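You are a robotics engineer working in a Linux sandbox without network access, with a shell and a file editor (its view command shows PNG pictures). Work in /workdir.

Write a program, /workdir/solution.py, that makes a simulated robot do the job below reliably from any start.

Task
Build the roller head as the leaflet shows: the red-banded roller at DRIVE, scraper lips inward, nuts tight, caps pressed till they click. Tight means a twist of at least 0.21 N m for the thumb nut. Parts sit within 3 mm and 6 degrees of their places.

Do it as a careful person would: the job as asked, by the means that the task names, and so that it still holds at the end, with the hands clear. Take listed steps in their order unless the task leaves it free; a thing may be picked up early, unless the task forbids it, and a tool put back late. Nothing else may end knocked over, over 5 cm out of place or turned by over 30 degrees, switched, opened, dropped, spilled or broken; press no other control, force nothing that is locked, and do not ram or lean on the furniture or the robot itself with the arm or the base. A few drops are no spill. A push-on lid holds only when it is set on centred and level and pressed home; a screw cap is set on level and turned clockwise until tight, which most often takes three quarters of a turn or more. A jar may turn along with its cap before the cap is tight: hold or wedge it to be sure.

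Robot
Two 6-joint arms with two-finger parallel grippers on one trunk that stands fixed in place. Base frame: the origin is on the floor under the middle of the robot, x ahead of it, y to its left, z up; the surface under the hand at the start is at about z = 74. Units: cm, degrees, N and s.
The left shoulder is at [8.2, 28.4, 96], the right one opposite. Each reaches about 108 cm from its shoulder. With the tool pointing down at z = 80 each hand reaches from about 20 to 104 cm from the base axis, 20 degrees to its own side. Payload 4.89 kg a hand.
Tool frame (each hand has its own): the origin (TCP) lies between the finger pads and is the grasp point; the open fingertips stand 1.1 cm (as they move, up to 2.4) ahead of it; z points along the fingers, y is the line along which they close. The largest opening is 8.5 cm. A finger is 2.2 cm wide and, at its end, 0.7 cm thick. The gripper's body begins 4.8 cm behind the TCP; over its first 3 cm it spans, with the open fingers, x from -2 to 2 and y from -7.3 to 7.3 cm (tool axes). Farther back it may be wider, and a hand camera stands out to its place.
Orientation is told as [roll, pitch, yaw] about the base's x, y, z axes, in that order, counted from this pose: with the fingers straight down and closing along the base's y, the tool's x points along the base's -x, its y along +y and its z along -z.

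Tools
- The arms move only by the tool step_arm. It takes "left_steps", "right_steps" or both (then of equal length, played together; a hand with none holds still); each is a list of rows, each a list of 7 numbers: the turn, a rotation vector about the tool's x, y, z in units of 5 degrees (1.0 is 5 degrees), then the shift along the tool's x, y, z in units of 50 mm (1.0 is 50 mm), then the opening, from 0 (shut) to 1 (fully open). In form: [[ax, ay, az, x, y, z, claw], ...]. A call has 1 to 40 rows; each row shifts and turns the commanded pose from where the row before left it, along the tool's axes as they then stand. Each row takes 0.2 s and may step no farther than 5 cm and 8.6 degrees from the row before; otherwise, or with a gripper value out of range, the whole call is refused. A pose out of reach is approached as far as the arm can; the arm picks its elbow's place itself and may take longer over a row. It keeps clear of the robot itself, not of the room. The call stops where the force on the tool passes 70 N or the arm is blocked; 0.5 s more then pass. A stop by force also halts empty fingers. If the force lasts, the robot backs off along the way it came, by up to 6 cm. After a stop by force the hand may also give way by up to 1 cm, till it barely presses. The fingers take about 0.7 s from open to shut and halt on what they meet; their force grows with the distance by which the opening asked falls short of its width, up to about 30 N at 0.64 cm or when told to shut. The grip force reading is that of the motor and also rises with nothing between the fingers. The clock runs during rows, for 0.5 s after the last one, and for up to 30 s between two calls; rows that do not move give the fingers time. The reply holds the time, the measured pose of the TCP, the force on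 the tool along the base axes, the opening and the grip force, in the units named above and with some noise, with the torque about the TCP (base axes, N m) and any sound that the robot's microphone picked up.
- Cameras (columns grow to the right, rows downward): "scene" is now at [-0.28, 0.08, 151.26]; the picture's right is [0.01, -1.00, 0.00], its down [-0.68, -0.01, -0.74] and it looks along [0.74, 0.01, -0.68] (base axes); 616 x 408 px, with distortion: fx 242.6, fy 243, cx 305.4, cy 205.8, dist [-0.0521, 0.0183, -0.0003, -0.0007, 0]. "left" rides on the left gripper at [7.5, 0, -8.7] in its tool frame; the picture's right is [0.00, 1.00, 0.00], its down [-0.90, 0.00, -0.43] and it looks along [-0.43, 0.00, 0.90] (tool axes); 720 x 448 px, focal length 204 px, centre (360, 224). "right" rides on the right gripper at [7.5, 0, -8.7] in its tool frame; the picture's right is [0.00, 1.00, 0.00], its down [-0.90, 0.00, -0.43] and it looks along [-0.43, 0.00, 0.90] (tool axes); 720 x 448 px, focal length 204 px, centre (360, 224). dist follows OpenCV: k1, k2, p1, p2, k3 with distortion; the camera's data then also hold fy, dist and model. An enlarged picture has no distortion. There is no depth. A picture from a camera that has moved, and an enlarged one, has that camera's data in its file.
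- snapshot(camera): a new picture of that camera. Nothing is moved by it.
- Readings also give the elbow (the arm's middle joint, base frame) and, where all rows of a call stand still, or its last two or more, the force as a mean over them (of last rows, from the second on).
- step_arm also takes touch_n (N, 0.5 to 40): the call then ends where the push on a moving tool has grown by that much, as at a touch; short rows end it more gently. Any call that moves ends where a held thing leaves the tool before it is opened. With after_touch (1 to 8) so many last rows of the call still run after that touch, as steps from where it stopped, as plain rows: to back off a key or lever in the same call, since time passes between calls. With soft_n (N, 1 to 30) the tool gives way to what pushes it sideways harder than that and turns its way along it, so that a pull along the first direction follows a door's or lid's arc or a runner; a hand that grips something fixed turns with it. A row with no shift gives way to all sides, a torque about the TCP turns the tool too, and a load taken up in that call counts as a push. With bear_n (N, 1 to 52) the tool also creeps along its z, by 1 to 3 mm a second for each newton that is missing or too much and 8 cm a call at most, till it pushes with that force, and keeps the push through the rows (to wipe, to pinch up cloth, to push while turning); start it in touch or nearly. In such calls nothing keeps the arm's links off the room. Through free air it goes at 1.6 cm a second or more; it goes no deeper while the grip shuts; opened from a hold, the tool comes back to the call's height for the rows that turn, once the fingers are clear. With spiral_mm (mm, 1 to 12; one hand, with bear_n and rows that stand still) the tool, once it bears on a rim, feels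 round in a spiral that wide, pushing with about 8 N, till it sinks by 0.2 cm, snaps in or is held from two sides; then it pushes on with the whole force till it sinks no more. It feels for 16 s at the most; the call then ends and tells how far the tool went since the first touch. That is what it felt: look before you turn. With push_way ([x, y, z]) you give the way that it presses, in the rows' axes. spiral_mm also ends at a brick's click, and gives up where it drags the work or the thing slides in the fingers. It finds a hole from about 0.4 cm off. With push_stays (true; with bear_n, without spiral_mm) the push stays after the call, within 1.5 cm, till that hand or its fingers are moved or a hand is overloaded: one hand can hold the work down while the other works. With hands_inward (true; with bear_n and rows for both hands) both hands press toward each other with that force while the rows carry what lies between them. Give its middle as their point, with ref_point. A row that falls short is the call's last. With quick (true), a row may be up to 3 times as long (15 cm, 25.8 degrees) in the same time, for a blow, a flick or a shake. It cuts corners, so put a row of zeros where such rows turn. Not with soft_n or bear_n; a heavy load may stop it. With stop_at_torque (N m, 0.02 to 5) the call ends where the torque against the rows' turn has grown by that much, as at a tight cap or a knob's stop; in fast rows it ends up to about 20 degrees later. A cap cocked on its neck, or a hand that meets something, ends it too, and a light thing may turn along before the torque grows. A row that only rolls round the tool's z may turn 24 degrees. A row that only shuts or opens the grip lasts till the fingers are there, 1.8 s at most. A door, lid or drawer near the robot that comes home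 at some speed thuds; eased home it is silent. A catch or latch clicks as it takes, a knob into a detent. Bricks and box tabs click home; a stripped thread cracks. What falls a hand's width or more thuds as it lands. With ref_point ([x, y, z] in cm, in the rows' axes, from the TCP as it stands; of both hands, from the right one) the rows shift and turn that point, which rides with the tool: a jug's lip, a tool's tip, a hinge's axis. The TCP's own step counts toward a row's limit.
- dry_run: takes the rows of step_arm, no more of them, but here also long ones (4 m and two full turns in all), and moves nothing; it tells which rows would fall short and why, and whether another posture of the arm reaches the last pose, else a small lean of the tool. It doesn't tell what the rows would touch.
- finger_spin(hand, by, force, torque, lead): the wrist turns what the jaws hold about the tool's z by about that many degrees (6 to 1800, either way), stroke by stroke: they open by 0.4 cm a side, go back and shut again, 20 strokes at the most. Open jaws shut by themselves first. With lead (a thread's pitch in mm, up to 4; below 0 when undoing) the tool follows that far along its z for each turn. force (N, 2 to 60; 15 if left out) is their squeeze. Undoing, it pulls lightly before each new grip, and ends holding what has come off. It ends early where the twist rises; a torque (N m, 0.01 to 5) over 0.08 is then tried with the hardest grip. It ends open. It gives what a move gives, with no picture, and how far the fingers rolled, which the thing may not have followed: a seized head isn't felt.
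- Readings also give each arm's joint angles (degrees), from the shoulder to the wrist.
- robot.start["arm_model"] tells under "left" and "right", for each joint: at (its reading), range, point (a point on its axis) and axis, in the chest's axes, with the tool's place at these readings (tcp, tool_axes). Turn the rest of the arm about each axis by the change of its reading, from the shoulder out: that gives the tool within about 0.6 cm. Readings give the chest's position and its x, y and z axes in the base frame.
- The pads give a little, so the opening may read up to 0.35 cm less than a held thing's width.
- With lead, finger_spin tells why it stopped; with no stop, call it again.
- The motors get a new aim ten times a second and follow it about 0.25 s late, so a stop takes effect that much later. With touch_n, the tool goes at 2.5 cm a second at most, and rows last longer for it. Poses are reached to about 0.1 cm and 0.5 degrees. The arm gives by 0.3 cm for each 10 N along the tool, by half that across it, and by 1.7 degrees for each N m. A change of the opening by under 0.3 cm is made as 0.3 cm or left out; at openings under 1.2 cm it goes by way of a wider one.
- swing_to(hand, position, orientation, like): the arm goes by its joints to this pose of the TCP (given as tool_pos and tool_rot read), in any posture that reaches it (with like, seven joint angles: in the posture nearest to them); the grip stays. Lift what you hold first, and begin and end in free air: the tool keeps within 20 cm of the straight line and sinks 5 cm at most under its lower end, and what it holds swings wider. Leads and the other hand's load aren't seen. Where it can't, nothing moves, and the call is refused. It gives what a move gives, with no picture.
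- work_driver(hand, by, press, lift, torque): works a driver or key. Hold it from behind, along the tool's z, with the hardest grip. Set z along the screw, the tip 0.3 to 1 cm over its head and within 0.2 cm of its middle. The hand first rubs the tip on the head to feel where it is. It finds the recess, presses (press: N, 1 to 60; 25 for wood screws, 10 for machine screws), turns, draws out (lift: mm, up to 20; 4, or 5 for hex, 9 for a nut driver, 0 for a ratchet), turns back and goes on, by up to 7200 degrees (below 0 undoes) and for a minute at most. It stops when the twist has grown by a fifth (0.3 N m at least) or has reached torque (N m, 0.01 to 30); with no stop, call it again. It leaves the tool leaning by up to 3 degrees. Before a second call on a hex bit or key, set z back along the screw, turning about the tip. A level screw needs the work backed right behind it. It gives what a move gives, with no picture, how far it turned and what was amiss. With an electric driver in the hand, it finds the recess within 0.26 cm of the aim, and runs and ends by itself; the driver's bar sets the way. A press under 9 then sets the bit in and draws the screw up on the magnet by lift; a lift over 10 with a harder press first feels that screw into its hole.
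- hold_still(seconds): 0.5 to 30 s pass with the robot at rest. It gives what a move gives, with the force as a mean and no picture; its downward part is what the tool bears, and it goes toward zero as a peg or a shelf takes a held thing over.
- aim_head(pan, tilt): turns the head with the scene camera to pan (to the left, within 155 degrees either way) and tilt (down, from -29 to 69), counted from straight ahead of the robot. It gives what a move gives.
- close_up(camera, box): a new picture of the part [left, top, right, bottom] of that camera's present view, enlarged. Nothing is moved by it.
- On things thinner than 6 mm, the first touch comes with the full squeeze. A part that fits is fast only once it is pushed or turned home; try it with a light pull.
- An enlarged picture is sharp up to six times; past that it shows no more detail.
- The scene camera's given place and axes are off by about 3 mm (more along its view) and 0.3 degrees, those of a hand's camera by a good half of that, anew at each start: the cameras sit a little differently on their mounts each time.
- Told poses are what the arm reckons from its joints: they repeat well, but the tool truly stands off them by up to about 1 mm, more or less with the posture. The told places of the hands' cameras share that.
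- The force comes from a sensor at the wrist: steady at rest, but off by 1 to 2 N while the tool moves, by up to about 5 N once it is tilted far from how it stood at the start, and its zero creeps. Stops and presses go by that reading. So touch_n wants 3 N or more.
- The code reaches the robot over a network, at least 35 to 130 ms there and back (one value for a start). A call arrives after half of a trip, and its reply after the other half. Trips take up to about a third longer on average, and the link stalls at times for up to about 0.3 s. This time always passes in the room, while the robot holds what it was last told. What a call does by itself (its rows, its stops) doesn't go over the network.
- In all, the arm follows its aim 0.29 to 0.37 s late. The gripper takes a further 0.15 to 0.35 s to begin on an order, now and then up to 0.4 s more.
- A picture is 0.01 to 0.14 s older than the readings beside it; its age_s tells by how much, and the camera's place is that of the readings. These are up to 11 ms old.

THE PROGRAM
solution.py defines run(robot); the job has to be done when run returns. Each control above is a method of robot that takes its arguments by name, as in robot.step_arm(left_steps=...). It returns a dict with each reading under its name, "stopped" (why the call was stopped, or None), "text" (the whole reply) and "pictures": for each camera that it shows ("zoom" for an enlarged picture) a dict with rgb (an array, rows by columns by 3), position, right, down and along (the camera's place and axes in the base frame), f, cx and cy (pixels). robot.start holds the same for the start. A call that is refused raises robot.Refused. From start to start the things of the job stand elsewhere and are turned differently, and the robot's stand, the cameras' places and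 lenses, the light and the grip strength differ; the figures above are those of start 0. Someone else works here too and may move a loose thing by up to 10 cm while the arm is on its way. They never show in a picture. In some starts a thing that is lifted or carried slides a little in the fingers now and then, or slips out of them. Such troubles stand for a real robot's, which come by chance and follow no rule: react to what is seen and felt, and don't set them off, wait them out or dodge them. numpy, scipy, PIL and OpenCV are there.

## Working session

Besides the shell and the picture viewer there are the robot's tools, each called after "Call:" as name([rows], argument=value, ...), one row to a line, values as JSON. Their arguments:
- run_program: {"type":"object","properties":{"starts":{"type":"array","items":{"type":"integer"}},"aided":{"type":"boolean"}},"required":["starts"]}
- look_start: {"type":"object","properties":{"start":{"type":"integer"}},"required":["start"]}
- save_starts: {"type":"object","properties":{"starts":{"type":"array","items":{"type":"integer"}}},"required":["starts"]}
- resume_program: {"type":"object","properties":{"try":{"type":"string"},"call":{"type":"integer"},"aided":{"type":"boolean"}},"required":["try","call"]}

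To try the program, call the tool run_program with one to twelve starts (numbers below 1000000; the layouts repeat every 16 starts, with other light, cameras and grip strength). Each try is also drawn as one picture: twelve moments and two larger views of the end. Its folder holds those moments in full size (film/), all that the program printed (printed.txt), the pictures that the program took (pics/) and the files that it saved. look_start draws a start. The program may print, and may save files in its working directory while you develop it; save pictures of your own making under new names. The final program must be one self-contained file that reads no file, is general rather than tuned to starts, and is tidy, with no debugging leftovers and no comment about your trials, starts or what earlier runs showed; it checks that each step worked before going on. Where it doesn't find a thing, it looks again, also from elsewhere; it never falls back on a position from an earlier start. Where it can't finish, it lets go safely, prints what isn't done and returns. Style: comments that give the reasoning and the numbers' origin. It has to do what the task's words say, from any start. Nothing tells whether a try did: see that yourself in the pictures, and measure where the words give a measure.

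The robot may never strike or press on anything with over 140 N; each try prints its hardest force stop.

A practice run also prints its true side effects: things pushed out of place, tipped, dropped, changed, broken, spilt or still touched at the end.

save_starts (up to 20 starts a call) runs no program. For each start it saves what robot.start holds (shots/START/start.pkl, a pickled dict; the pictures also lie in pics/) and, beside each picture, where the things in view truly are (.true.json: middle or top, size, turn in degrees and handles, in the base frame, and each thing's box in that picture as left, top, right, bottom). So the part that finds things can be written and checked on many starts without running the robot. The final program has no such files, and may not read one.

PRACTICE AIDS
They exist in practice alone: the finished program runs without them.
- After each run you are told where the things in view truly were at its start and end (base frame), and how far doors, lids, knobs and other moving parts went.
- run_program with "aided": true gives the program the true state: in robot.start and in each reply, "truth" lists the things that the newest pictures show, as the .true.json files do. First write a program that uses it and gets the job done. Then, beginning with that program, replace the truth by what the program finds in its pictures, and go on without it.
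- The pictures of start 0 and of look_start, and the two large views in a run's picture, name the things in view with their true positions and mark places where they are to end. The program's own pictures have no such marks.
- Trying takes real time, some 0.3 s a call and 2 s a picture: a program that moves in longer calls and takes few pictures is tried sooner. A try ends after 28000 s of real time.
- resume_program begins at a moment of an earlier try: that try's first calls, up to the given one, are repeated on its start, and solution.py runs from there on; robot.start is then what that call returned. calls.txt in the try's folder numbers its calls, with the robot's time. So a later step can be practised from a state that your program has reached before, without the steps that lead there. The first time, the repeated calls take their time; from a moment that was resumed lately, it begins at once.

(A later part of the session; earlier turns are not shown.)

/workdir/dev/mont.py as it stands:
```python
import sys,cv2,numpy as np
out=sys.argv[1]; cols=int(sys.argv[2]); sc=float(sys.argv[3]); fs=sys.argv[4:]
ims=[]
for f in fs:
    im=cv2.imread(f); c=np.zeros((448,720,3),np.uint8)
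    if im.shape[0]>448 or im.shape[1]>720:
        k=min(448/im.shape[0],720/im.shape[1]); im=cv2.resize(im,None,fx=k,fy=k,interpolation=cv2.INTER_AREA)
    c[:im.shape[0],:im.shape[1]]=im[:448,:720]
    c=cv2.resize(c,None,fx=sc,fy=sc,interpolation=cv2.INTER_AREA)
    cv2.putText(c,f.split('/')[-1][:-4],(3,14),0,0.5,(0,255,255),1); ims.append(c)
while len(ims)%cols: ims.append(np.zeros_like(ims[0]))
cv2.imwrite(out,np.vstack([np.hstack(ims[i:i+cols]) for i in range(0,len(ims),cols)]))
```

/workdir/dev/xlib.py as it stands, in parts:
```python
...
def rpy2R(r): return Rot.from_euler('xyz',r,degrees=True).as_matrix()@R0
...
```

```bash
cd /workdir; grep -E '^(go|still|grip)' runs/004_start13/printed.txt | cut -c1-200 | sed 's/pics=\[\] //; s/stop=None//; s/real=[0-9.]* //' | grep -v '^go' ; f=(runs/004_start13/pics/*zoom.png); python3 dev/mont.py dev/a.png 3 0.9 ${f[@]:0:8} $(ls runs/004_start13/pics/*left.png | tail -3 | head -1)
```

```text
still left t=5.5 got=[79.23, 7.93, 97.0] rot=[0.0, 0.0, 11.9] F=[-0.8, 0.6, 0.2] T=[-0.08, -0.09, 0.02] op=3.36 gf=0.0
still left t=8.7 got=[79.3, 8.03, 85.5] rot=[0.0, 0.0, 11.9] F=[-0.7, 0.8, 0.0] T=[-0.1, -0.09, 0.01] op=3.36 gf=0.0
grip left 0 t=10.3 got=[79.3, 8.03, 85.49] F=[-0.3, 0.5, 0.1] T=[0.0, -0.02, 0.0] op=1.2 gf=22.5 
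still left t=11.4 got=[79.3, 8.03, 85.49] rot=[0.0, 0.0, 11.9] F=[-0.4, 0.0, -0.1] T=[-0.03, -0.02, 0.02] op=1.2 gf=23.3
still left t=13.6 got=[79.3, 8.03, 85.5] rot=[0.0, 0.0, 11.9] F=[-0.8, 0.2, -6.1] T=[-0.03, -0.14, -0.01] op=1.2 gf=22.9
still left t=15.7 got=[79.31, 7.99, 85.58] rot=[0.1, -0.1, 12.2] F=[2.6, 0.5, -11.8] T=[0.04, -0.17, -0.1] op=1.2 gf=22.9
still left t=18.0 got=[79.33, 7.97, 86.04] rot=[0.0, -0.1, 12.3] F=[3.8, 1.4, -13.1] T=[-0.11, -0.14, -0.08] op=1.2 gf=22.5
still left t=20.9 got=[77.25, 8.03, 86.21] rot=[0.1, -0.2, 11.8] F=[3.9, 0.7, -12.9] T=[-0.03, -0.06, -0.09] op=1.2 gf=23.4
still left t=23.6 got=[75.27, 8.02, 86.04] rot=[0.1, 0.1, 11.6] F=[3.3, 0.8, -13.0] T=[-0.05, -0.26, -0.12] op=1.2 gf=23.1
still left t=26.7 got=[73.27, 7.86, 86.57] rot=[-0.2, 0.1, 12.0] F=[3.1, 0.8, -13.0] T=[-0.05, -0.12, -0.11] op=1.2 gf=22.8
still left t=29.6 got=[71.27, 7.97, 86.06] rot=[-0.3, 0.0, 11.8] F=[3.9, 0.1, -12.4] T=[-0.03, -0.19, -0.23] op=1.2 gf=22.9
still left t=32.7 got=[71.27, 7.92, 86.26] rot=[0.2, 0.1, 22.1] F=[1.2, -0.3, -12.1] T=[-0.04, -0.18, -0.28] op=1.4 gf=23.0
still left t=35.6 got=[71.1, 8.03, 86.19] rot=[0.1, 0.2, 32.0] F=[-2.1, -2.1, -8.7] T=[-0.06, -0.15, -0.24] op=1.56 gf=22.5
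still left t=38.7 got=[71.25, 7.92, 86.15] rot=[0.0, 0.2, 42.2] F=[-5.1, -1.7, -7.6] T=[-0.02, -0.16, -0.19] op=1.64 gf=22.6
still left t=41.6 got=[71.28, 8.03, 86.1] rot=[-0.1, -0.1, 52.0] F=[-4.5, -2.8, -7.6] T=[-0.03, 0.03, -0.15] op=1.68 gf=22.6
grip left 4 t=45.2 got=[71.2, 7.97, 85.96] F=[-0.7, 0.3, -0.2] T=[-0.06, -0.1, -0.01] op=4.04 gf=0.1 
grip left 0 t=48.5 got=[71.33, 8.01, 99.45] F=[-0.6, -0.2, -1.1] T=[0.03, -0.07, 0.01] op=0.0 gf=16.2 
grip left 3.6 t=53.5 got=[71.3, 7.93, 100.01] F=[-0.6, 0.3, -0.3] T=[-0.07, -0.1, -0.01] op=3.6 gf=0.0 
grip left 8.5 t=55.4 got=[71.3, 7.93, 100.01] F=[-0.6, 0.2, -0.2] T=[-0.05, -0.08, -0.01] op=8.48 gf=0.0 
grip left 6 t=56.9 got=[71.3, 7.93, 100.01] F=[-0.6, 0.1, -0.3] T=[-0.04, -0.09, 0.0] op=6.0 gf=0.1 
grip left 4 t=58.4 got=[71.3, 7.93, 100.01] F=[-0.7, 0.3, -0.2] T=[-0.05, -0.09, 0.0] op=4.0 gf=0.1 
grip left 2.6 t=59.9 got=[71.3, 7.93, 100.01] F=[-0.5, 0.0, -0.3] T=[-0.02, -0.07, -0.01] op=2.56 gf=0.0 
grip left 1 t=61.4 got=[71.3, 7.93, 100.01] F=[-0.7, 0.3, -0.4] T=[-0.05, -0.1, -0.01] op=0.96 gf=0.0 
grip left 0.3 t=62.9 got=[71.3, 7.93, 100.01] F=[-0.6, 0.3, -0.2] T=[-0.07, -0.09, -0.01] op=0.32 gf=0.1 
```

View /workdir/dev/a.png

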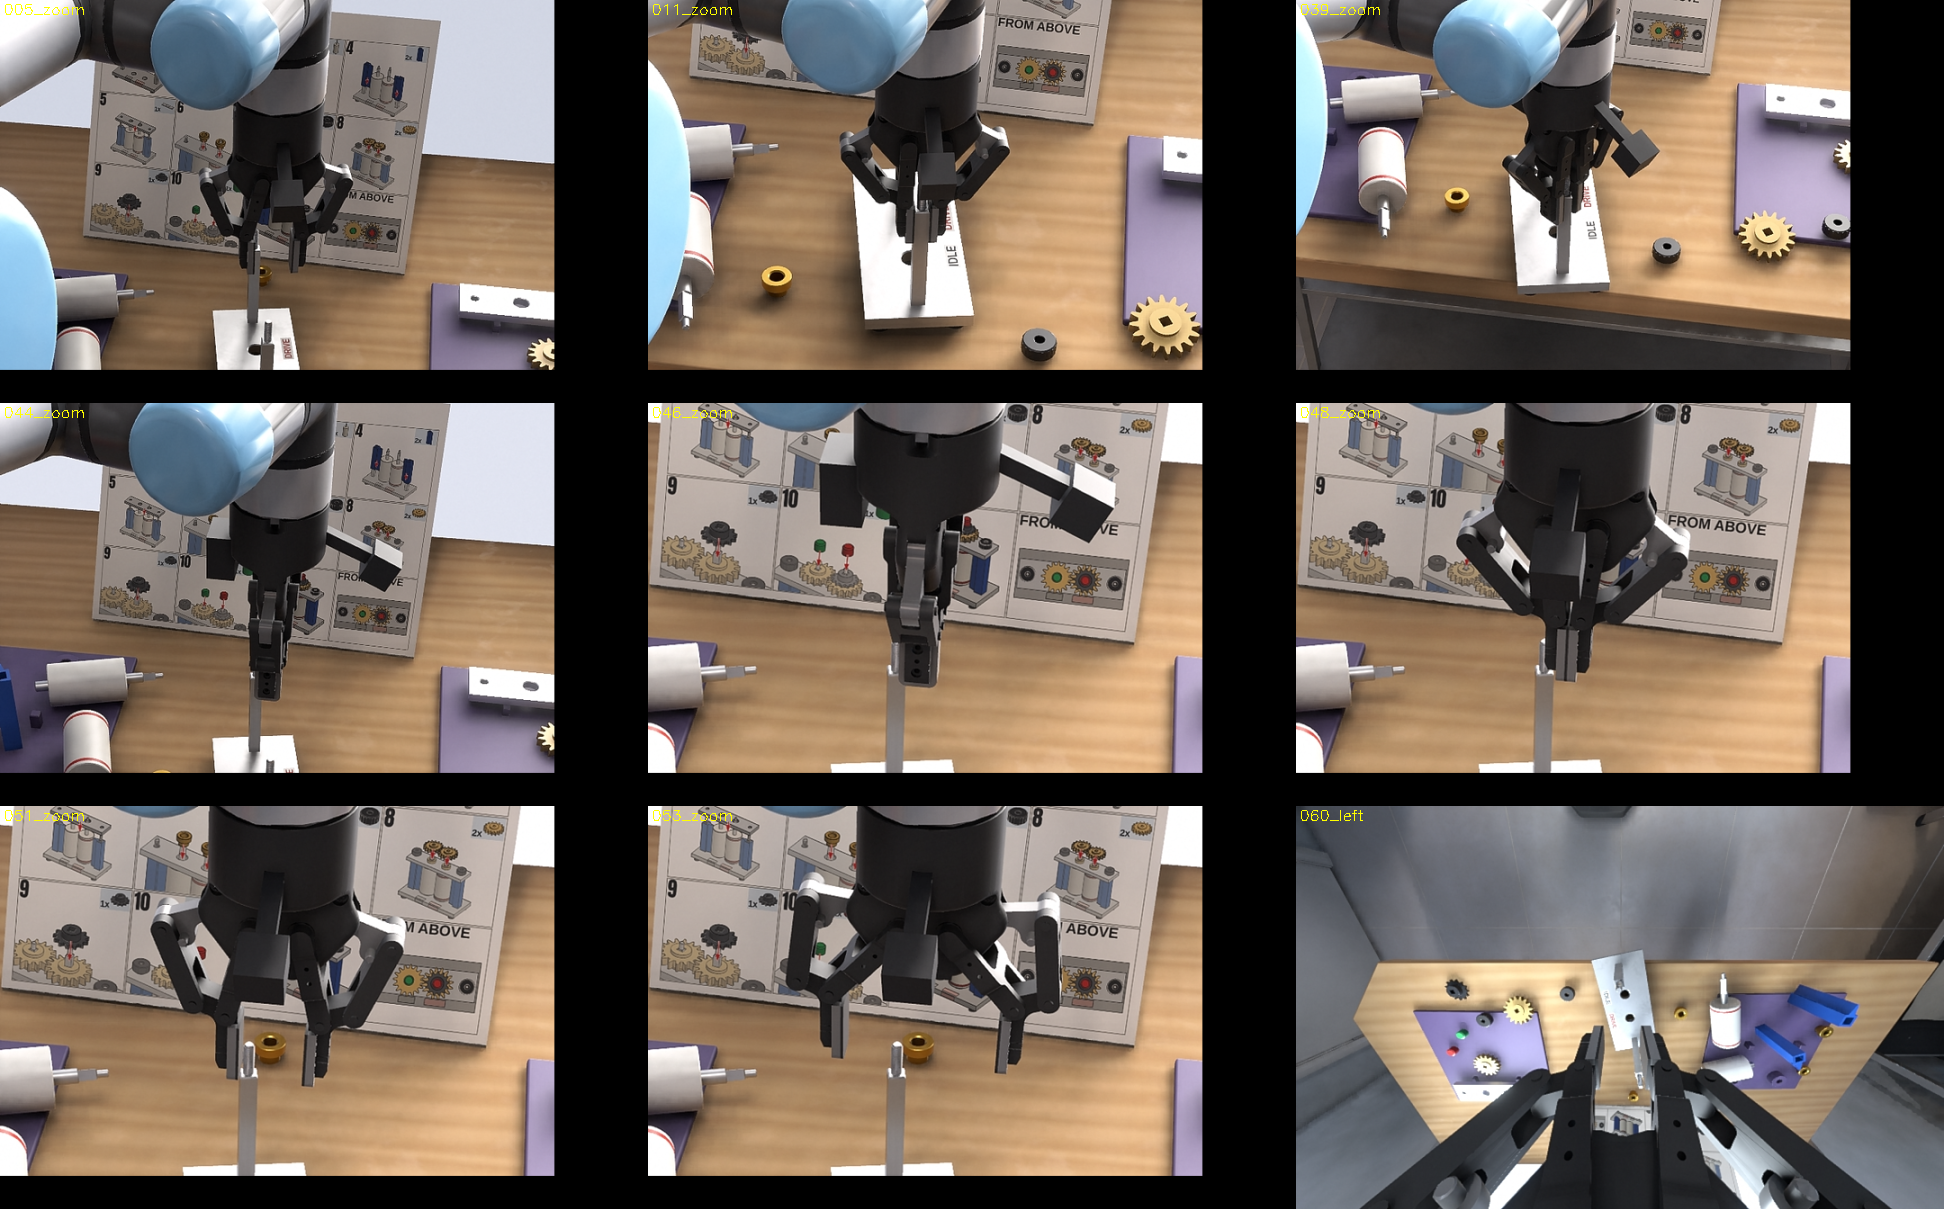

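```bash
cd /workdir; grep -E '^(go)' runs/004_start13/printed.txt | cut -c1-170 | sed 's/pics=\[\] //; s/stop=None//; s/real=[0-9.]* //' | sed -n 3,12p; cat > dev/t1.py <<'E'
import pickle,numpy as np,cv2,sys
sys.path.insert(0,'dev')
from xlib import *
ref=None
for s in range(16):
    d=pickle.load(open(f'shots/{s}/start.pkl','rb'))
    out=[]
    for h in('left','right'):
        p=d['pictures'][h]; R=rpy2R(d[h+'_tool_rot']); t=np.array(d[h+'_tool_pos'])
        C=R.T@np.array([p['right'],p['down'],p['along']]).T
        out.append(f"{np.round(R.T@(p['position']-t),2)} tilt {np.degrees(np.arctan2(-C[0,2],C[2,2])):.2f} f{p['f']} {p['cx']},{p['cy']} {'dist' in p}")
    sc=d['pictures']['scene']
    print(s,*out,sc['position'],sc['f'], d['arm_model']['left']['point'][0])
ims=[pickle.load(open(f'shots/{s}/start.pkl','rb'))['pictures']['right']['rgb'][240:400,180:300] for s in range(16)]
ims=[cv2.resize(np.uint8(255*(i/255.)**0.6),None,fx=2,fy=2,interpolation=cv2.INTER_NEAREST) for i in ims]
cv2.imwrite('dev/a.png',np.vstack([np.hstack(ims[:8]),np.hstack(ims[8:])])[...,::-1])
E
python3 dev/t1.py
```

```text
go left n=6 t=7.6 want=[79.27  7.98 85.5 ] got=[79.29, 8.03, 85.48] rot=[0.0, 0.0, 11.9] F=[-0.3, 0.2, 0.1] T=[-0.01, -0.03, 0.01] op=3.36 gf=0.0 stop=N
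go left n=1 t=12.5 want=[79.27  7.98 85.7 ] got=[79.3, 8.03, 85.49] rot=[0.0, 0.0, 11.9] F=[-0.5, 0.4, -4.7] T=[-0.07, -0.02, -0.03] op=1.2 gf=23.2 stop
go left n=1 t=14.6 want=[79.27  7.98 85.9 ] got=[79.31, 8.04, 85.57] rot=[0.0, -0.1, 12.1] F=[3.4, 0.4, -12.7] T=[-0.05, -0.2, -0.19] op=1.2 gf=23.1 sto
go left n=2 t=16.9 want=[79.27  7.98 86.1 ] got=[79.33, 7.97, 86.03] rot=[0.0, -0.1, 12.3] F=[3.7, 1.2, -12.8] T=[-0.1, -0.16, -0.08] op=1.2 gf=22.9 sto
go left n=5 t=19.8 want=[77.27  7.98 86.1 ] got=[77.25, 8.06, 86.21] rot=[0.1, -0.2, 11.8] F=[3.9, 1.0, -12.9] T=[-0.05, -0.08, -0.07] op=1.2 gf=23.2 st
go left n=4 t=22.5 want=[75.27  7.98 86.1 ] got=[75.28, 8.02, 86.05] rot=[0.1, 0.0, 11.6] F=[3.9, 0.8, -12.7] T=[-0.05, -0.2, -0.11] op=1.2 gf=23.0 stop
go left n=5 t=25.4 want=[73.27  7.98 86.1 ] got=[73.27, 7.87, 86.55] rot=[-0.2, 0.1, 12.0] F=[3.1, 0.8, -12.7] T=[-0.04, -0.07, -0.13] op=1.2 gf=22.6 st
go left n=5 t=28.5 want=[71.27  7.98 86.1 ] got=[71.27, 7.98, 86.06] rot=[-0.3, 0.0, 11.8] F=[3.8, 0.2, -13.0] T=[-0.04, -0.2, -0.25] op=1.2 gf=22.7 sto
go left n=6 t=31.6 want=[71.27  7.98 86.1 ] got=[71.26, 7.93, 86.24] rot=[0.2, 0.1, 21.9] F=[1.2, 0.0, -11.6] T=[-0.07, -0.18, -0.32] op=1.4 gf=22.9 sto
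go left n=5 t=34.5 want=[71.27  7.98 86.1 ] got=[71.1, 8.02, 86.18] rot=[0.1, 0.2, 32.0] F=[-1.6, -2.2, -9.0] T=[-0.05, -0.15, -0.24] op=1.56 gf=23.0 st
0 [ 7.58  0.   -8.79] tilt 25.54 f204.0 360.0,224.0 False [ 7.46  0.08 -8.65] tilt 25.53 f204.0 360.0,224.0 False [-2.8000e-01  8.0000e-02  1.5126e+02] 242.6 [6.0, 42.0, 0.0]
1 [ 7.43 -0.02 -8.78] tilt 25.49 f204.0 360.0,224.0 False [ 7.56 -0.13 -8.64] tilt 25.51 f204.0 360.0,224.0 False [ -0.3   -0.3  151.21] 272.3 [6.0, 42.0, 0.0]
2 [ 7.44  0.01 -8.81] tilt 25.41 f204.0 360.0,224.0 False [ 7.54 -0.11 -8.67] tilt 25.40 f204.0 360.0,224.0 False [ -0.37  -0.34 151.11] 333.0 [6.0, 42.0, 0.0]
3 [ 7.55 -0.05 -8.8 ] tilt 25.38 f204.0 360.0,224.0 False [ 7.55  0.1  -8.65] tilt 25.37 f204.0 360.0,224.0 False [ -0.34  -1.08 151.28] 328.8 [6.0, 42.0, 0.0]
4 [ 7.55  0.   -8.78] tilt 25.44 f204.0 360.0,224.0 False [ 7.52  0.1  -8.66] tilt 25.48 f204.0 360.0,224.0 False [-4.0000e-02 -1.5500e+00  1.5212e+02] 269.8 [6.0, 42.0, 0.0]
5 [ 7.48  0.07 -8.77] tilt 25.49 f204.0 360.0,224.0 False [ 7.47 -0.06 -8.68] tilt 25.52 f204.0 360.0,224.0 False [ -0.31   1.1  151.34] 284.8 [6.0, 42.0, 0.0]
6 [ 7.46  0.   -8.78] tilt 25.47 f204.0 360.0,224.0 False [ 7.55 -0.08 -8.67] tilt 25.47 f204.0 360.0,224.0 False [ -0.29  -0.4  151.27] 309.7 [6.0, 42.0, 0.0]
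7 [ 7.47 -0.03 -8.78] tilt 25.58 f204.0 360.0,224.0 False [ 7.6  -0.04 -8.65] tilt 25.63 f204.0 360.0,224.0 False [ -0.37  -0.5  151.1 ] 247.2 [6.0, 42.0, 0.0]
8 [ 7.49  0.03 -8.77] tilt 25.44 f204.0 360.0,224.0 False [ 7.42 -0.02 -8.68] tilt 25.49 f204.0 360.0,224.0 False [ -0.21  -0.68 151.45] 271.9 [6.0, 42.0, 0.0]
9 [ 7.42 -0.02 -8.78] tilt 25.47 f204.0 360.0,224.0 False [ 7.55 -0.13 -8.65] tilt 25.43 f204.0 360.0,224.0 False [ 1.000e-02 -2.700e-01  1.519e+02] 293.3 [6.0, 42.0, 0.0]
10 [ 7.46  0.01 -8.79] tilt 25.50 f204.0 360.0,224.0 False [ 7.52 -0.12 -8.68] tilt 25.47 f204.0 360.0,224.0 False [ -0.34  -0.77 151.19] 290.5 [6.0, 42.0, 0.0]
11 [ 7.57  0.06 -8.81] tilt 25.49 f204.0 360.0,224.0 False [ 7.4   0.09 -8.66] tilt 25.43 f204.0 360.0,224.0 False [-2.3000e-01 -1.1000e-01  1.5136e+02] 295.9 [6.0, 42.0, 0.0]
12 [ 7.54 -0.04 -8.77] tilt 25.53 f204.0 360.0,224.0 False [ 7.61  0.06 -8.69] tilt 25.54 f204.0 360.0,224.0 False [ -0.39   1.43 151.29] 334.5 [6.0, 42.0, 0.0]
13 [ 7.52  0.04 -8.78] tilt 25.45 f204.0 360.0,224.0 False [ 7.4   0.06 -8.66] tilt 25.44 f204.0 360.0,224.0 False [ -0.43   1.22 151.15] 293.7 [6.0, 42.0, 0.0]
14 [ 7.51  0.04 -8.78] tilt 25.50 f204.0 360.0,224.0 False [ 7.41 -0.01 -8.68] tilt 25.51 f204.0 360.0,224.0 False [ -0.24  -0.81 151.42] 307.6 [6.0, 42.0, 0.0]
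15 [ 7.5  -0.05 -8.79] tilt 25.49 f204.0 360.0,224.0 False [ 7.61  0.01 -8.68] tilt 25.54 f204.0 360.0,224.0 False [ -0.19   0.41 151.45] 282.1 [6.0, 42.0, 0.0]
```

View /workdir/dev/a.png

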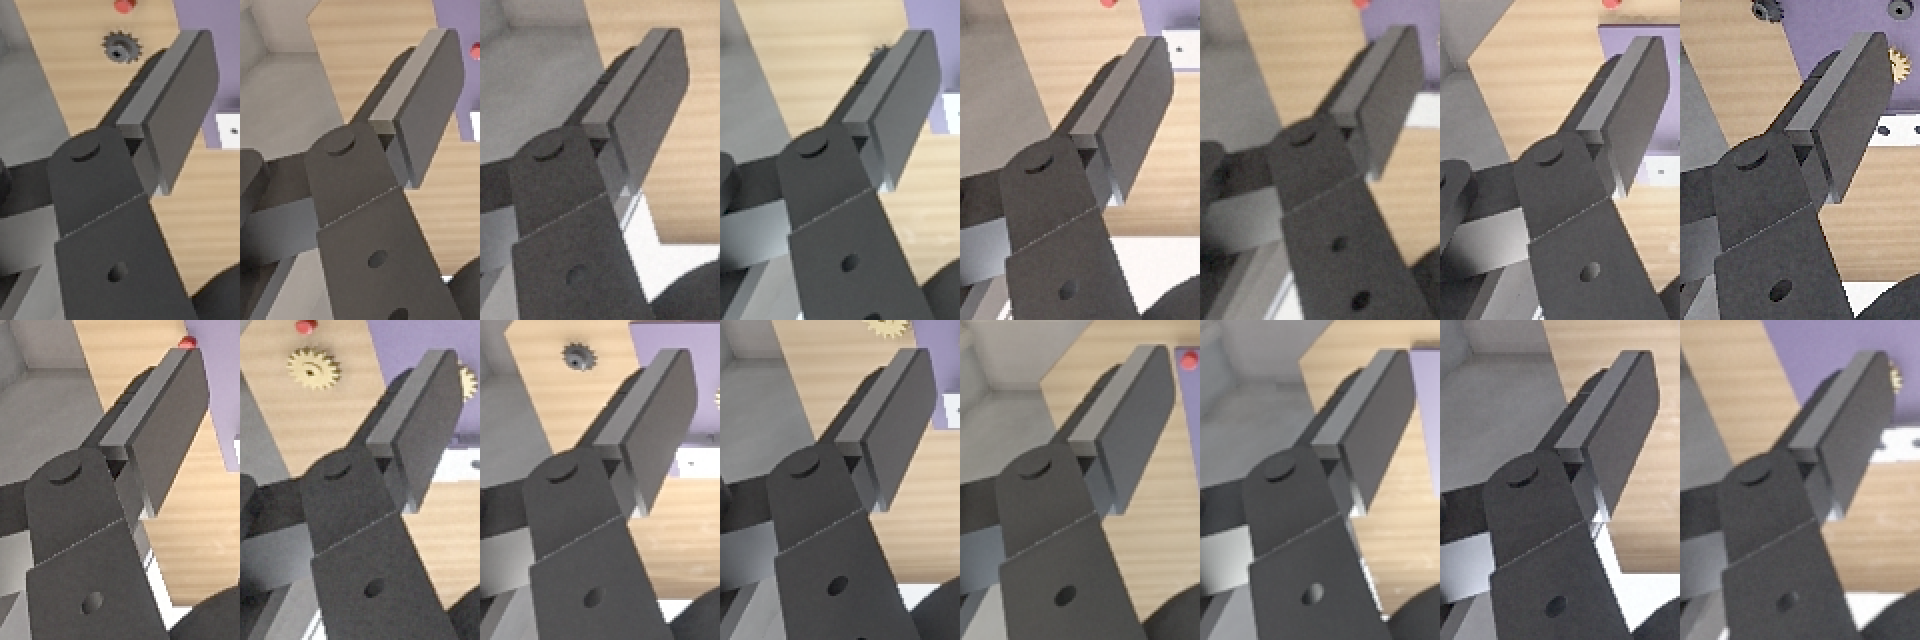

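```bash
cd /workdir; mkdir -p src; cat > src/a_geom.py <<'E'
import itertools

import cv2
import numpy as np
from scipy.spatial.transform import Rotation

# ---------------------------------------------------------------------------
# Poses: 4 x 4 matrices in cm, angles in degrees
# ---------------------------------------------------------------------------

X, Y, Z = np.eye(3)
HANDS = ("left", "right")
DOWN = np.diag([-1.0, 1.0, -1.0, 1.0])  # the tool's axes at roll, pitch, yaw 0


def unit(v):
    v = np.asarray(v, float)
    return v / np.maximum(np.linalg.norm(v, axis=-1, keepdims=True), 1e-12)


def shift(*v):
    pose = np.eye(4)
    pose[:3, 3] = v[0] if len(v) == 1 else v
    return pose


def turn(axis, degrees=None):
    """A turn about the origin: axis and angle, or one rotation vector in degrees."""
    vector = np.asarray(axis, float) if degrees is None else unit(axis) * degrees
    pose = np.eye(4)
    pose[:3, :3] = cv2.Rodrigues(np.radians(vector))[0]
    return pose


def turn_about(point, axis, degrees=None):
    return shift(point) @ turn(axis, degrees) @ shift(-np.asarray(point))


def turn_onto(a, b):
    """The shortest turn that takes direction a to direction b."""
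    a, b = unit(a), unit(b)
    axis = np.cross(a, b)
    if np.linalg.norm(axis) < 1e-9:
        axis = np.cross(a, X if abs(a[0]) < 0.9 else Y)
    return turn(axis, angle_between(a, b))


def inverse(pose):
    out = np.eye(4)
    out[:3, :3] = pose[:3, :3].T
    out[:3, 3] = -pose[:3, :3].T @ pose[:3, 3]
    return out


def apply(pose, points):
    return np.asarray(points, float) @ pose[:3, :3].T + pose[:3, 3]


def placed(pose, position):
    out = pose.copy()
    out[:3, 3] = position
    return out


def turn_vector(pose):
    return np.degrees(Rotation.from_matrix(pose[:3, :3]).as_rotvec())


def angle_between(a, b):
    return np.degrees(np.arccos(np.clip(unit(a) @ unit(b), -1, 1)))


def bearing(v):
    return np.degrees(np.arctan2(v[1], v[0]))


def wrap(angle, period=360.0):
    return (angle + period / 2) % period - period / 2


def gap(a, b):
    """Distance and angle between two poses."""
    return np.linalg.norm(a[:3, 3] - b[:3, 3]), np.linalg.norm(turn_vector(inverse(a) @ b))


def between(a, b, step=4.5, swing=8.0):
    """Evenly spaced poses after a, up to and with b."""
    distance, angle = gap(a, b)
    count = int(max(1, np.ceil(distance / step - 1e-6), np.ceil(angle / swing - 1e-6)))
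    vector = turn_vector(inverse(a) @ b)
    return [placed(a @ turn(vector * k), a[:3, 3] + k * (b[:3, 3] - a[:3, 3]))
            for k in np.arange(1, count + 1) / count]


def circle(count):
    angles = 2 * np.pi * np.arange(count) / count
    return np.stack([np.cos(angles), np.sin(angles), 0 * angles], 1)


E
cat > src/b_kin.py <<'E'
# ---------------------------------------------------------------------------
# Arm kinematics
# ---------------------------------------------------------------------------

class Linkage:
    """Closed-form kinematics of one arm, with the lengths read from the robot's arm model.

    Joint 1 swings a vertical plane, joints 2 to 4 bend in it, 5 and 6 aim and roll the tool.
    """

    def __init__(self, hand, start):
        model = start["arm_model"][hand]
        points = np.array(model["point"]) + start["chest position"]
        tcp = np.array(model["tcp"]) + start["chest position"]
        across = unit(model["axis"][1])
        self.side = 1.0 if hand == "left" else -1.0
        self.base = points[0]

        def in_plane(a, b):
            return np.linalg.norm(np.cross(b - a, across))

        self.upper = in_plane(points[1], points[3])
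        self.fore = in_plane(points[3], points[4])
        self.offset = (points[5] - self.base) @ across
        self.wrist = np.linalg.norm(points[6] - points[5] - ((points[6] - points[5]) @ unit(
            model["axis"][6])) * unit(model["axis"][6]))
        self.tool = abs((tcp - points[5]) @ unit(model["axis"][6]))
        self.limits = np.array(model["range"])[[0, 1, 3, 4, 5, 6]]

    def joints(self, poses):
        """Joint angles for an array of tool poses; nan where the arm is too short."""
        poses = np.asarray(poses)
        along, closing = poses[..., :3, 2], poses[..., :3, 1]
        centre = poses[..., :3, 3] - self.tool * along - self.base
        with np.errstate(invalid="ignore"):
            swing = np.arctan2(centre[..., 1], centre[..., 0]) - np.arcsin(
                self.offset / np.hypot(centre[..., 0], centre[..., 1]))
            out = np.stack([np.cos(swing), np.sin(swing), 0 * swing], -1)
            across = np.cross(Z, out)
            fifth = unit(np.cross(along, across))
            wrist = centre - self.wrist * fifth
            r, h = (wrist * out).sum(-1), wrist[..., 2]
            elbow = np.arccos((r * r + h * h - self.upper ** 2 - self.fore ** 2)
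                              / (2 * self.upper * self.fore))
        lift = np.arctan2(r, h) - np.arctan2(self.fore * np.sin(elbow),
                                             self.upper + self.fore * np.cos(elbow))
        pitch = lift + elbow + np.arctan2(fifth[..., 2], (fifth * out).sum(-1))
        yaw = np.arccos(np.clip(-self.side * (along * across).sum(-1), -1, 1))
        roll = np.arctan2((closing * fifth).sum(-1), (closing * np.cross(fifth, along)).sum(-1))
        return np.degrees(np.stack([-self.side * swing, lift, elbow, pitch, yaw,
                                    -self.side * roll], -1))

    def frames(self, joints):
        """Tool poses, and the elbow and the three wrist points, for an array of joint angles."""
        swing, lift, elbow, pitch, yaw, roll = np.moveaxis(np.radians(joints), -1, 0)[..., None]
        swing, roll = -self.side * swing, -self.side * roll
        out = np.cos(swing) * X + np.sin(swing) * Y
        across = np.cross(Z, out)
        knee = self.base + self.upper * (np.sin(lift) * out + np.cos(lift) * Z)
        first = knee + self.fore * (np.sin(lift + elbow) * out + np.cos(lift + elbow) * Z)
        second = first + self.offset * across
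        rise = pitch - lift - elbow
        fifth = np.cos(rise) * out + np.sin(rise) * Z
        third = second + self.wrist * fifth
        along = np.sin(yaw) * np.cross(across, fifth) - self.side * np.cos(yaw) * across
        closing = np.sin(roll) * fifth + np.cos(roll) * np.cross(fifth, along)
        poses = np.zeros(along.shape[:-1] + (4, 4))
        poses[..., :3, :] = np.stack([np.cross(closing, along), closing, along,
                                      third + self.tool * along], -1)
        poses[..., 3, 3] = 1
        return poses, np.stack([knee, first, second, third], -2)

    def usable(self, joints):
        """Inside the limits, and clear of the stretched elbow and the aligned wrist."""
        inside = ((joints > self.limits[:, 0] + 4) & (joints < self.limits[:, 1] - 4)).all(-1)
        return inside & (joints[..., 2] > 14) & (abs(joints[..., 4] - 90) < 68)


E
cat > dev/t2.py <<'E'
import pickle
exec(open('src/a_geom.py').read()+open('src/b_kin.py').read())
def tool(d,h):
    T=np.eye(4); T[:3,:3]=Rotation.from_euler('xyz',d[h+'_tool_rot'],degrees=True).as_matrix(); return placed(T@DOWN,d[h+'_tool_pos'])
for s in (0,6):
    d=pickle.load(open(f'shots/{s}/start.pkl','rb'))
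    for h in HANDS:
        k=Linkage(h,d); T=tool(d,h); q=k.joints(T)
        print(np.round([k.upper,k.fore,k.offset,k.wrist,k.tool],2),np.round(q,1),d[h+'_joint angles'],gap(k.frames(q)[0],T))
E
python3 dev/t2.py
cat src/a_geom.py src/b_kin.py > solution.py; cat >> solution.py <<'E'
import pickle
def tool(d,h):
    T=np.eye(4); T[:3,:3]=Rotation.from_euler('xyz',d[h+'_tool_rot'],degrees=True).as_matrix(); return placed(T@DOWN,d[h+'_tool_pos'])
def rows(a,poses,claw=1):
    out=[]
    for b in poses:
        d=inverse(a)@b; out.append([*map(float,turn_vector(d)/5),*map(float,d[:3,3]/5),claw]); a=b
    return out
def run(robot):
    s=robot.start; cmd={h:tool(s,h) for h in HANDS}; kin={h:Linkage(h,s) for h in HANDS}
    def go(h,T,**kw):
        r=robot.step_arm(**{h+'_steps':rows(cmd[h],between(cmd[h],T))},**kw); cmd[h]=T
        e=inverse(T)@tool(r,h); r2=robot.hold_still(seconds=0.5); e2=inverse(T)@tool(r2,h)
        print(h,np.round(e[:3,3],2),np.round(turn_vector(e),1),'->',np.round(e2[:3,3],2),np.round(turn_vector(e2),1),np.round(kin[h].joints(tool(r2,h))-np.array(r2[h+'_joint angles'])[[0,1,3,4,5,6]],1),r['stopped'])
        return r2
    log=[]
    go('left',placed(DOWN,[42,56,104])); r=go('right',placed(DOWN,[42,-56,104]))
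    log.append(robot.snapshot(camera='scene'))
    p=log[0]['pictures']['scene']
    C=np.array([p['right'],p['down'],p['along']])
    P=np.array([[x,y,z] for x,z in((58,74),(112,92)) for y in(-66,66)])-p['position']; v=P@C.T; uv=v[:,:2]/v[:,2:]*p['f']+[p['cx'],p['cy']]
    lo,hi=uv.min(0),uv.max(0); W,H=616/5,408/5
    for y in np.arange(lo[1],hi[1],H-2):
        for x in np.arange(lo[0],hi[0],W-2):
            x=min(max(x,0),616-W)
            log.append(robot.close_up(camera='scene',box=[float(x),float(y),float(x+W),float(y+H)]))
    for h,sg in(('left',1),('right',-1)):
        for (x,y,yaw,tilt) in((66,40,0,0),(72,10,-25,-10),(84,30,0,-20)):
            r=go(h,placed(turn(Z,yaw*sg)@turn(Y,tilt)@DOWN,[x,y*sg,98]))
            z=robot.close_up(camera=h,box=[180,50,540,274]); z['reading']=r; z['hand']=h; log.append(z)
            q=z['pictures']['zoom']; T=tool(r,h); print('  cam',np.round(apply(inverse(T),q['position']),2),np.round(T[:3,:3].T@q['along'],4),np.round(T[:3,:3].T@q['right'],4),q['f'],q['cx'],q['cy'])
        go(h,placed(DOWN,[42,56*sg,104]))
    pickle.dump((s,log),open('data.pkl','wb'))
E
```

```text
[ 42.51  39.19 -13.41  10.    24.21] [-9.   7.1 90.  97.1 90.  -9. ] [-9.1, 7.1, 0.0, 90.0, 97.1, 90.0, -9.0] (np.float64(1.4210854715202004e-14), np.float64(4.735449337371898e-15))
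[42.5  39.19 13.4  10.   24.21] [ 10.2  18.4  85.9 104.4  90.   10.2] [10.2, 18.4, 0.0, 86.0, 104.4, 90.0, 10.2] (np.float64(0.0), np.float64(3.5083546492674384e-15))
[ 42.5   39.2  -13.4   10.    24.21] [-47.4 -15.3 121.1 105.9  90.  -47.3] [-47.4, -15.2, 0.0, 121.1, 105.9, 90.0, -47.4] (np.float64(1.5888218580782548e-14), np.float64(4.485850431045426e-15))
[42.5  39.2  13.4   9.99 24.21] [  5.4   2.8 101.6 104.4  90.    5.4] [5.4, 2.8, 0.0, 101.6, 104.4, 90.0, 5.4] (np.float64(1.6280579355608324e-14), np.float64(3.8519520201426854e-15))
```

Call:
run_program(starts=[0,1], aided=true)

```text
start 0: the program ran to its end; ended at 37 s after 33 calls; force stops 0; side effects: none; picture: runs/005_start0/film.png
truly, at the start (base frame, cm): roller head frame middle [83.6, 3.6, 81.3], turned -92.0 degrees; bronze bush middle [74.9, 47.8, 74.9], turned -94.0 degrees; bronze bush middle [76.9, 16.8, 74.9], turned -173.0 degrees; bronze bush middle [78.1, 38.8, 75.7], turned 80.0 degrees; bronze bush middle [69.4, 28.9, 74.9], turned -98.0 degrees; idle roller middle [90.1, 44.8, 82.3], turned 27.0 degrees; roller scraper middle [84.2, 39.6, 79.6], turned -90.0 degrees; nylon gear middle [70.9, 4.6, 74.7], turned 125.0 degrees; drive roller middle [101.7, 35.9, 82.2], turned 124.0 degrees; roller scraper middle [83.8, 34.2, 79.6], turned 28.0 degrees; nylon gear middle [85.2, -25.8, 75.5], turned -80.0 degrees; bearing plate middle [93.7, -24.5, 76.3], turned -90.0 degrees; chain sprocket middle [83.8, -44.3, 74.7], turned 35.0 degrees; thumb nut middle [78.7, -14.6, 75.6], turned -32.0 degrees; green shaft cap middle [68.8, -24.3, 74.7], turned 66.0 degrees; thumb nut middle [75.5, -5.0, 74.8], turned 2.0 degrees
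truly, at the end (base frame, cm): roller head frame middle [83.6, 3.6, 81.3], turned -92.0 degrees; bronze bush middle [74.9, 47.8, 74.9], turned -94.0 degrees; bronze bush middle [76.9, 16.8, 74.9], turned -173.0 degrees; bronze bush middle [78.1, 38.8, 75.7], turned 80.0 degrees; bronze bush middle [69.4, 28.9, 74.9], turned -98.0 degrees; idle roller middle [90.1, 44.8, 82.3], turned 27.0 degrees; roller scraper middle [84.2, 39.6, 79.6], turned -90.0 degrees; nylon gear middle [70.9, 4.6, 74.7], turned 125.0 degrees; drive roller middle [101.7, 35.9, 82.2], turned 124.0 degrees; roller scraper middle [83.8, 34.2, 79.6], turned 28.0 degrees; nylon gear middle [85.2, -25.8, 75.5], turned -80.0 degrees; bearing plate middle [93.7, -24.5, 76.3], turned -90.0 degrees; chain sprocket middle [83.8, -44.3, 74.7], turned 35.0 degrees; thumb nut middle [78.7, -14.6, 75.6], turned -32.0 degrees; green shaft cap middle [68.8, -24.3, 74.7], turned 66.0 degrees; thumb nut middle [75.5, -5.0, 74.8], turned 2.0 degrees
left [ 0.04 -0.07  0.06] [ 0.1 -0.1  0. ] -> [ 0.04 -0.07  0.06] [0. 0. 0.] [ 0.   0.  -0.   0.1  0.   0. ] None
right [0.   0.09 0.  ] [-0.2 -0.2 -0. ] -> [-0.04  0.08  0.  ] [0. 0. 0.] [0. 0. 0. 0. 0. 0.] None
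left [ 0.05 -0.01  0.05] [0. 0. 0.] -> [0.05 0.02 0.05] [0. 0. 0.] [-0.   0.1  0.   0.1  0.  -0. ] None
  cam [ 7.57  0.05 -8.81] [-4.310e-01 -4.000e-04  9.024e-01] [0.0014 1.     0.0011] 408.1 360.0 348.0
left [ 0.01 -0.08 -0.06] [-0.1  0.   0. ] -> [ 0.02 -0.03 -0.05] [-0.  -0.1 -0. ] [ 0.   0.1 -0.1 -0.1  0.  -0.1] None
  cam [ 7.56  0.01 -8.78] [-4.315e-01  4.000e-04  9.021e-01] [1.400e-03 9.999e-01 3.000e-04] 408.1 360.0 348.0
left [ 0.   -0.02  0.06] [-0.1  0.1  0.2] -> [-0.   -0.02  0.05] [-0.1  0.1  0.2] [ 0.  -0.  -0.   0.1  0.1 -0. ] None
  cam [ 7.52  0.04 -8.81] [-4.310e-01 -4.000e-04  9.024e-01] [7.e-04 1.e+00 7.e-04] 408.1 360.0 348.0
left [ 0.08 -0.07  0.05] [ 0.  -0.4  0.1] -> [ 0.03 -0.05  0.06] [-0.2 -0.1 -0. ] [ 0.   0.   0.   0.1 -0.   0. ] None
right [-0.02  0.13  0.03] [0.  0.1 0. ] -> [-0.01  0.12  0.04] [0. 0. 0.] [ 0.   0.  -0.   0.   0.  -0.1] None
  cam [ 7.44  0.12 -8.65] [-4.312e-01 -1.000e-04  9.022e-01] [0.e+00 1.e+00 1.e-04] 408.1 360.0 348.0
right [-0.12  0.15 -0.01] [0.  0.1 0.2] -> [-0.11  0.03 -0.02] [-0.1 -0.2 -0. ] [ 0.   0.1 -0.1 -0.1 -0.  -0. ] None
  cam [ 7.44  0.07 -8.65] [-4.307e-01 -9.000e-04  9.025e-01] [1.e-04 1.e+00 1.e-03] 408.1 360.0 348.0
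right [-0.05  0.03 -0.  ] [ 0.  -0.   0.1] -> [-0.04  0.06 -0.01] [ 0.1 -0.1  0. ] [ 0.   0.  -0.1 -0.   0.  -0. ] None
  cam [ 7.44  0.11 -8.64] [-4.311e-01  3.000e-04  9.023e-01] [ 6.e-04  1.e+00 -1.e-04] 408.1 360.0 348.0
right [-0.02  0.14  0.  ] [-0.2 -0.4 -0. ] -> [-0.05  0.12  0.  ] [-0.1 -0.1 -0. ] [-0.   0.1 -0.  -0.1 -0.  -0. ] None

start 1: the program ran to its end; ended at 38 s after 35 calls; force stops 0; side effects: none; picture: runs/005_start1/film.png
truly, at the start (base frame, cm): roller head frame middle [77.1, -2.5, 81.3], turned -168.0 degrees; bronze bush middle [68.7, 46.4, 74.9], turned 46.0 degrees; bronze bush middle [88.2, 44.3, 74.9], turned 21.0 degrees; bronze bush middle [85.1, 49.7, 74.9], turned -127.0 degrees; bronze bush middle [83.8, 18.6, 75.7], turned -75.0 degrees; idle roller middle [92.6, 45.1, 76.7], turned -14.0 degrees; roller scraper middle [78.6, 34.9, 79.6], turned 79.0 degrees; nylon gear middle [102.5, -34.0, 74.7], turned 97.0 degrees; drive roller middle [98.7, 27.7, 82.2], turned 30.0 degrees; roller scraper middle [80.0, 22.6, 79.6], turned -92.0 degrees; nylon gear middle [78.7, -30.0, 75.5], turned -90.0 degrees; bearing plate middle [88.7, -29.5, 76.3], turned -90.0 degrees; chain sprocket middle [64.4, -39.7, 74.7], turned -51.0 degrees; thumb nut middle [75.1, -12.7, 74.8], turned 138.0 degrees; green shaft cap middle [71.9, -29.3, 75.5], turned -45.0 degrees; thumb nut middle [65.8, -28.3, 74.8], turned 56.0 degrees
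truly, at the end (base frame, cm): roller head frame middle [77.1, -2.5, 81.3], turned -168.0 degrees; bronze bush middle [68.7, 46.4, 74.9], turned 46.0 degrees; bronze bush middle [88.2, 44.3, 74.9], turned 21.0 degrees; bronze bush middle [85.1, 49.7, 74.9], turned -127.0 degrees; bronze bush middle [83.8, 18.6, 75.7], turned -75.0 degrees; idle roller middle [92.6, 45.1, 76.7], turned -14.0 degrees; roller scraper middle [78.6, 34.9, 79.6], turned 79.0 degrees; nylon gear middle [102.5, -34.0, 74.7], turned 97.0 degrees; drive roller middle [98.7, 27.7, 82.2], turned 30.0 degrees; roller scraper middle [80.0, 22.6, 79.6], turned -92.0 degrees; nylon gear middle [78.7, -30.0, 75.5], turned -90.0 degrees; bearing plate middle [88.7, -29.5, 76.3], turned -90.0 degrees; chain sprocket middle [64.4, -39.7, 74.7], turned -51.0 degrees; thumb nut middle [75.1, -12.7, 74.8], turned 138.0 degrees; green shaft cap middle [71.9, -29.3, 75.5], turned -45.0 degrees; thumb nut middle [65.8, -28.3, 74.8], turned 56.0 degrees
left [ 0.03  0.02 -0.02] [ 0.2 -0.2  0. ] -> [ 0.    0.02 -0.02] [0. 0. 0.] [-0. -0.  0. -0.  0. -0.] None
right [ 0.01 -0.01  0.11] [-0.3 -0.1 -0. ] -> [-0.01 -0.01  0.11] [-0.1  0.   0. ] [ 0.   0.  -0.   0.  -0.1  0. ] None
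left [ 0.07 -0.05  0.03] [-0.1  0.2  0. ] -> [-0.03 -0.02  0.02] [0. 0. 0.] [ 0. -0.  0.  0.  0.  0.] None
  cam [ 7.46 -0.04 -8.8 ] [-4.304e-01 -1.000e-04  9.027e-01] [6.e-04 1.e+00 4.e-04] 408.1 360.0 348.0
left [-0.05 -0.02 -0.04] [ 0.2  0.1 -0.2] -> [-0.05 -0.04 -0.04] [ 0.1  0.1 -0.3] [ 0.  -0.   0.   0.  -0.   0.1] None
  cam [ 7.43  0.01 -8.77] [-0.4312 -0.      0.9022] [-5.e-04  1.e+00 -2.e-04] 408.1 360.0 348.0
left [-0.02  0.02 -0.02] [0.2 0.2 0.2] -> [-0.    0.01 -0.01] [0.1 0.1 0.2] [ 0.  -0.   0.1  0.1  0.   0.1] None
  cam [ 7.42 -0.   -8.79] [-4.300e-01 -6.000e-04  9.028e-01] [-1.e-04  1.e+00  6.e-04] 408.1 360.0 348.0
left [-0.03 -0.02  0.  ] [ 0.1 -0.4  0. ] -> [-0.05 -0.01 -0.01] [ 0.  -0.2  0. ] [-0.   0.   0.   0.1 -0.  -0.1] None
right [-0.03  0.06  0.16] [0.  0.1 0. ] -> [-0.03  0.02  0.13] [0. 0. 0.] [ 0.  -0.  -0.   0.1  0.   0. ] None
  cam [ 7.58 -0.11 -8.67] [-0.4307  0.001   0.9025] [ 3.e-04  1.e+00 -9.e-04] 408.1 360.0 348.0
right [-0.   -0.07  0.04] [-0.2 -0.2  0.2] -> [-0.   -0.07  0.04] [-0.2 -0.2  0.2] [ 0.  -0.   0.   0.   0.   0.1] None
  cam [ 7.61 -0.1  -8.67] [-4.303e-01 -1.000e-04  9.027e-01] [1.200e-03 9.999e-01 7.000e-04] 408.1 360.0 348.0
right [-0.05  0.02  0.08] [-0.2 -0.   0.1] -> [-0.05  0.02  0.08] [-0.2 -0.   0.1] [ 0.  -0.   0.1  0.1 -0.1 -0. ] None
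  cam [ 7.59 -0.11 -8.69] [-4.302e-01 -6.000e-04  9.027e-01] [-3.e-04  1.e+00  6.e-04] 408.1 360.0 348.0
right [-0.02  0.01  0.1 ] [-0.4 -0.1 -0.2] -> [-0.01 -0.02  0.07] [-0.3  0.1 -0.2] [-0.1  0.   0.1  0.1 -0.1 -0.1] None
```

```bash
cd /workdir; ls -la --time-style=full-iso runs/00[56]*/{solution.py,printed.txt}; cat runs/005*/printed.txt
```

```text
-rw-r--r-- 1 agent agent 1765 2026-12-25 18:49:01.603868073 +0000 runs/005_start0/printed.txt
-rw-r--r-- 1 agent agent 8948 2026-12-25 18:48:46.673898224 +0000 runs/005_start0/solution.py
-rw-r--r-- 1 agent agent 1771 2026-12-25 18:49:03.064617998 +0000 runs/005_start1/printed.txt
-rw-r--r-- 1 agent agent 8948 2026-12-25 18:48:46.803886084 +0000 runs/005_start1/solution.py
left [ 0.04 -0.07  0.06] [ 0.1 -0.1  0. ] -> [ 0.04 -0.07  0.06] [0. 0. 0.] [ 0.   0.  -0.   0.1  0.   0. ] None
right [0.   0.09 0.  ] [-0.2 -0.2 -0. ] -> [-0.04  0.08  0.  ] [0. 0. 0.] [0. 0. 0. 0. 0. 0.] None
left [ 0.05 -0.01  0.05] [0. 0. 0.] -> [0.05 0.02 0.05] [0. 0. 0.] [-0.   0.1  0.   0.1  0.  -0. ] None
  cam [ 7.57  0.05 -8.81] [-4.310e-01 -4.000e-04  9.024e-01] [0.0014 1.     0.0011] 408.1 360.0 348.0
left [ 0.01 -0.08 -0.06] [-0.1  0.   0. ] -> [ 0.02 -0.03 -0.05] [-0.  -0.1 -0. ] [ 0.   0.1 -0.1 -0.1  0.  -0.1] None
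  cam [ 7.56  0.01 -8.78] [-4.315e-01  4.000e-04  9.021e-01] [1.400e-03 9.999e-01 3.000e-04] 408.1 360.0 348.0
left [ 0.   -0.02  0.06] [-0.1  0.1  0.2] -> [-0.   -0.02  0.05] [-0.1  0.1  0.2] [ 0.  -0.  -0.   0.1  0.1 -0. ] None
  cam [ 7.52  0.04 -8.81] [-4.310e-01 -4.000e-04  9.024e-01] [7.e-04 1.e+00 7.e-04] 408.1 360.0 348.0
left [ 0.08 -0.07  0.05] [ 0.  -0.4  0.1] -> [ 0.03 -0.05  0.06] [-0.2 -0.1 -0. ] [ 0.   0.   0.   0.1 -0.   0. ] None
right [-0.02  0.13  0.03] [0.  0.1 0. ] -> [-0.01  0.12  0.04] [0. 0. 0.] [ 0.   0.  -0.   0.   0.  -0.1] None
  cam [ 7.44  0.12 -8.65] [-4.312e-01 -1.000e-04  9.022e-01] [0.e+00 1.e+00 1.e-04] 408.1 360.0 348.0
right [-0.12  0.15 -0.01] [0.  0.1 0.2] -> [-0.11  0.03 -0.02] [-0.1 -0.2 -0. ] [ 0.   0.1 -0.1 -0.1 -0.  -0. ] None
  cam [ 7.44  0.07 -8.65] [-4.307e-01 -9.000e-04  9.025e-01] [1.e-04 1.e+00 1.e-03] 408.1 360.0 348.0
right [-0.05  0.03 -0.  ] [ 0.  -0.   0.1] -> [-0.04  0.06 -0.01] [ 0.1 -0.1  0. ] [ 0.   0.  -0.1 -0.   0.  -0. ] None
  cam [ 7.44  0.11 -8.64] [-4.311e-01  3.000e-04  9.023e-01] [ 6.e-04  1.e+00 -1.e-04] 408.1 360.0 348.0
right [-0.02  0.14  0.  ] [-0.2 -0.4 -0. ] -> [-0.05  0.12  0.  ] [-0.1 -0.1 -0. ] [-0.   0.1 -0.  -0.1 -0.  -0. ] None
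left [ 0.03  0.02 -0.02] [ 0.2 -0.2  0. ] -> [ 0.    0.02 -0.02] [0. 0. 0.] [-0. -0.  0. -0.  0. -0.] None
right [ 0.01 -0.01  0.11] [-0.3 -0.1 -0. ] -> [-0.01 -0.01  0.11] [-0.1  0.   0. ] [ 0.   0.  -0.   0.  -0.1  0. ] None
left [ 0.07 -0.05  0.03] [-0.1  0.2  0. ] -> [-0.03 -0.02  0.02] [0. 0. 0.] [ 0. -0.  0.  0.  0.  0.] None
  cam [ 7.46 -0.04 -8.8 ] [-4.304e-01 -1.000e-04  9.027e-01] [6.e-04 1.e+00 4.e-04] 408.1 360.0 348.0
left [-0.05 -0.02 -0.04] [ 0.2  0.1 -0.2] -> [-0.05 -0.04 -0.04] [ 0.1  0.1 -0.3] [ 0.  -0.   0.   0.  -0.   0.1] None
  cam [ 7.43  0.01 -8.77] [-0.4312 -0.      0.9022] [-5.e-04  1.e+00 -2.e-04] 408.1 360.0 348.0
left [-0.02  0.02 -0.02] [0.2 0.2 0.2] -> [-0.    0.01 -0.01] [0.1 0.1 0.2] [ 0.  -0.   0.1  0.1  0.   0.1] None
  cam [ 7.42 -0.   -8.79] [-4.300e-01 -6.000e-04  9.028e-01] [-1.e-04  1.e+00  6.e-04] 408.1 360.0 348.0
left [-0.03 -0.02  0.  ] [ 0.1 -0.4  0. ] -> [-0.05 -0.01 -0.01] [ 0.  -0.2  0. ] [-0.   0.   0.   0.1 -0.  -0.1] None
right [-0.03  0.06  0.16] [0.  0.1 0. ] -> [-0.03  0.02  0.13] [0. 0. 0.] [ 0.  -0.  -0.   0.1  0.   0. ] None
  cam [ 7.58 -0.11 -8.67] [-0.4307  0.001   0.9025] [ 3.e-04  1.e+00 -9.e-04] 408.1 360.0 348.0
right [-0.   -0.07  0.04] [-0.2 -0.2  0.2] -> [-0.   -0.07  0.04] [-0.2 -0.2  0.2] [ 0.  -0.   0.   0.   0.   0.1] None
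  cam [ 7.61 -0.1  -8.67] [-4.303e-01 -1.000e-04  9.027e-01] [1.200e-03 9.999e-01 7.000e-04] 408.1 360.0 348.0
right [-0.05  0.02  0.08] [-0.2 -0.   0.1] -> [-0.05  0.02  0.08] [-0.2 -0.   0.1] [ 0.  -0.   0.1  0.1 -0.1 -0. ] None
  cam [ 7.59 -0.11 -8.69] [-4.302e-01 -6.000e-04  9.027e-01] [-3.e-04  1.e+00  6.e-04] 408.1 360.0 348.0
right [-0.02  0.01  0.1 ] [-0.4 -0.1 -0.2] -> [-0.01 -0.02  0.07] [-0.3  0.1 -0.2] [-0.1  0.   0.1  0.1 -0.1 -0.1] None
```

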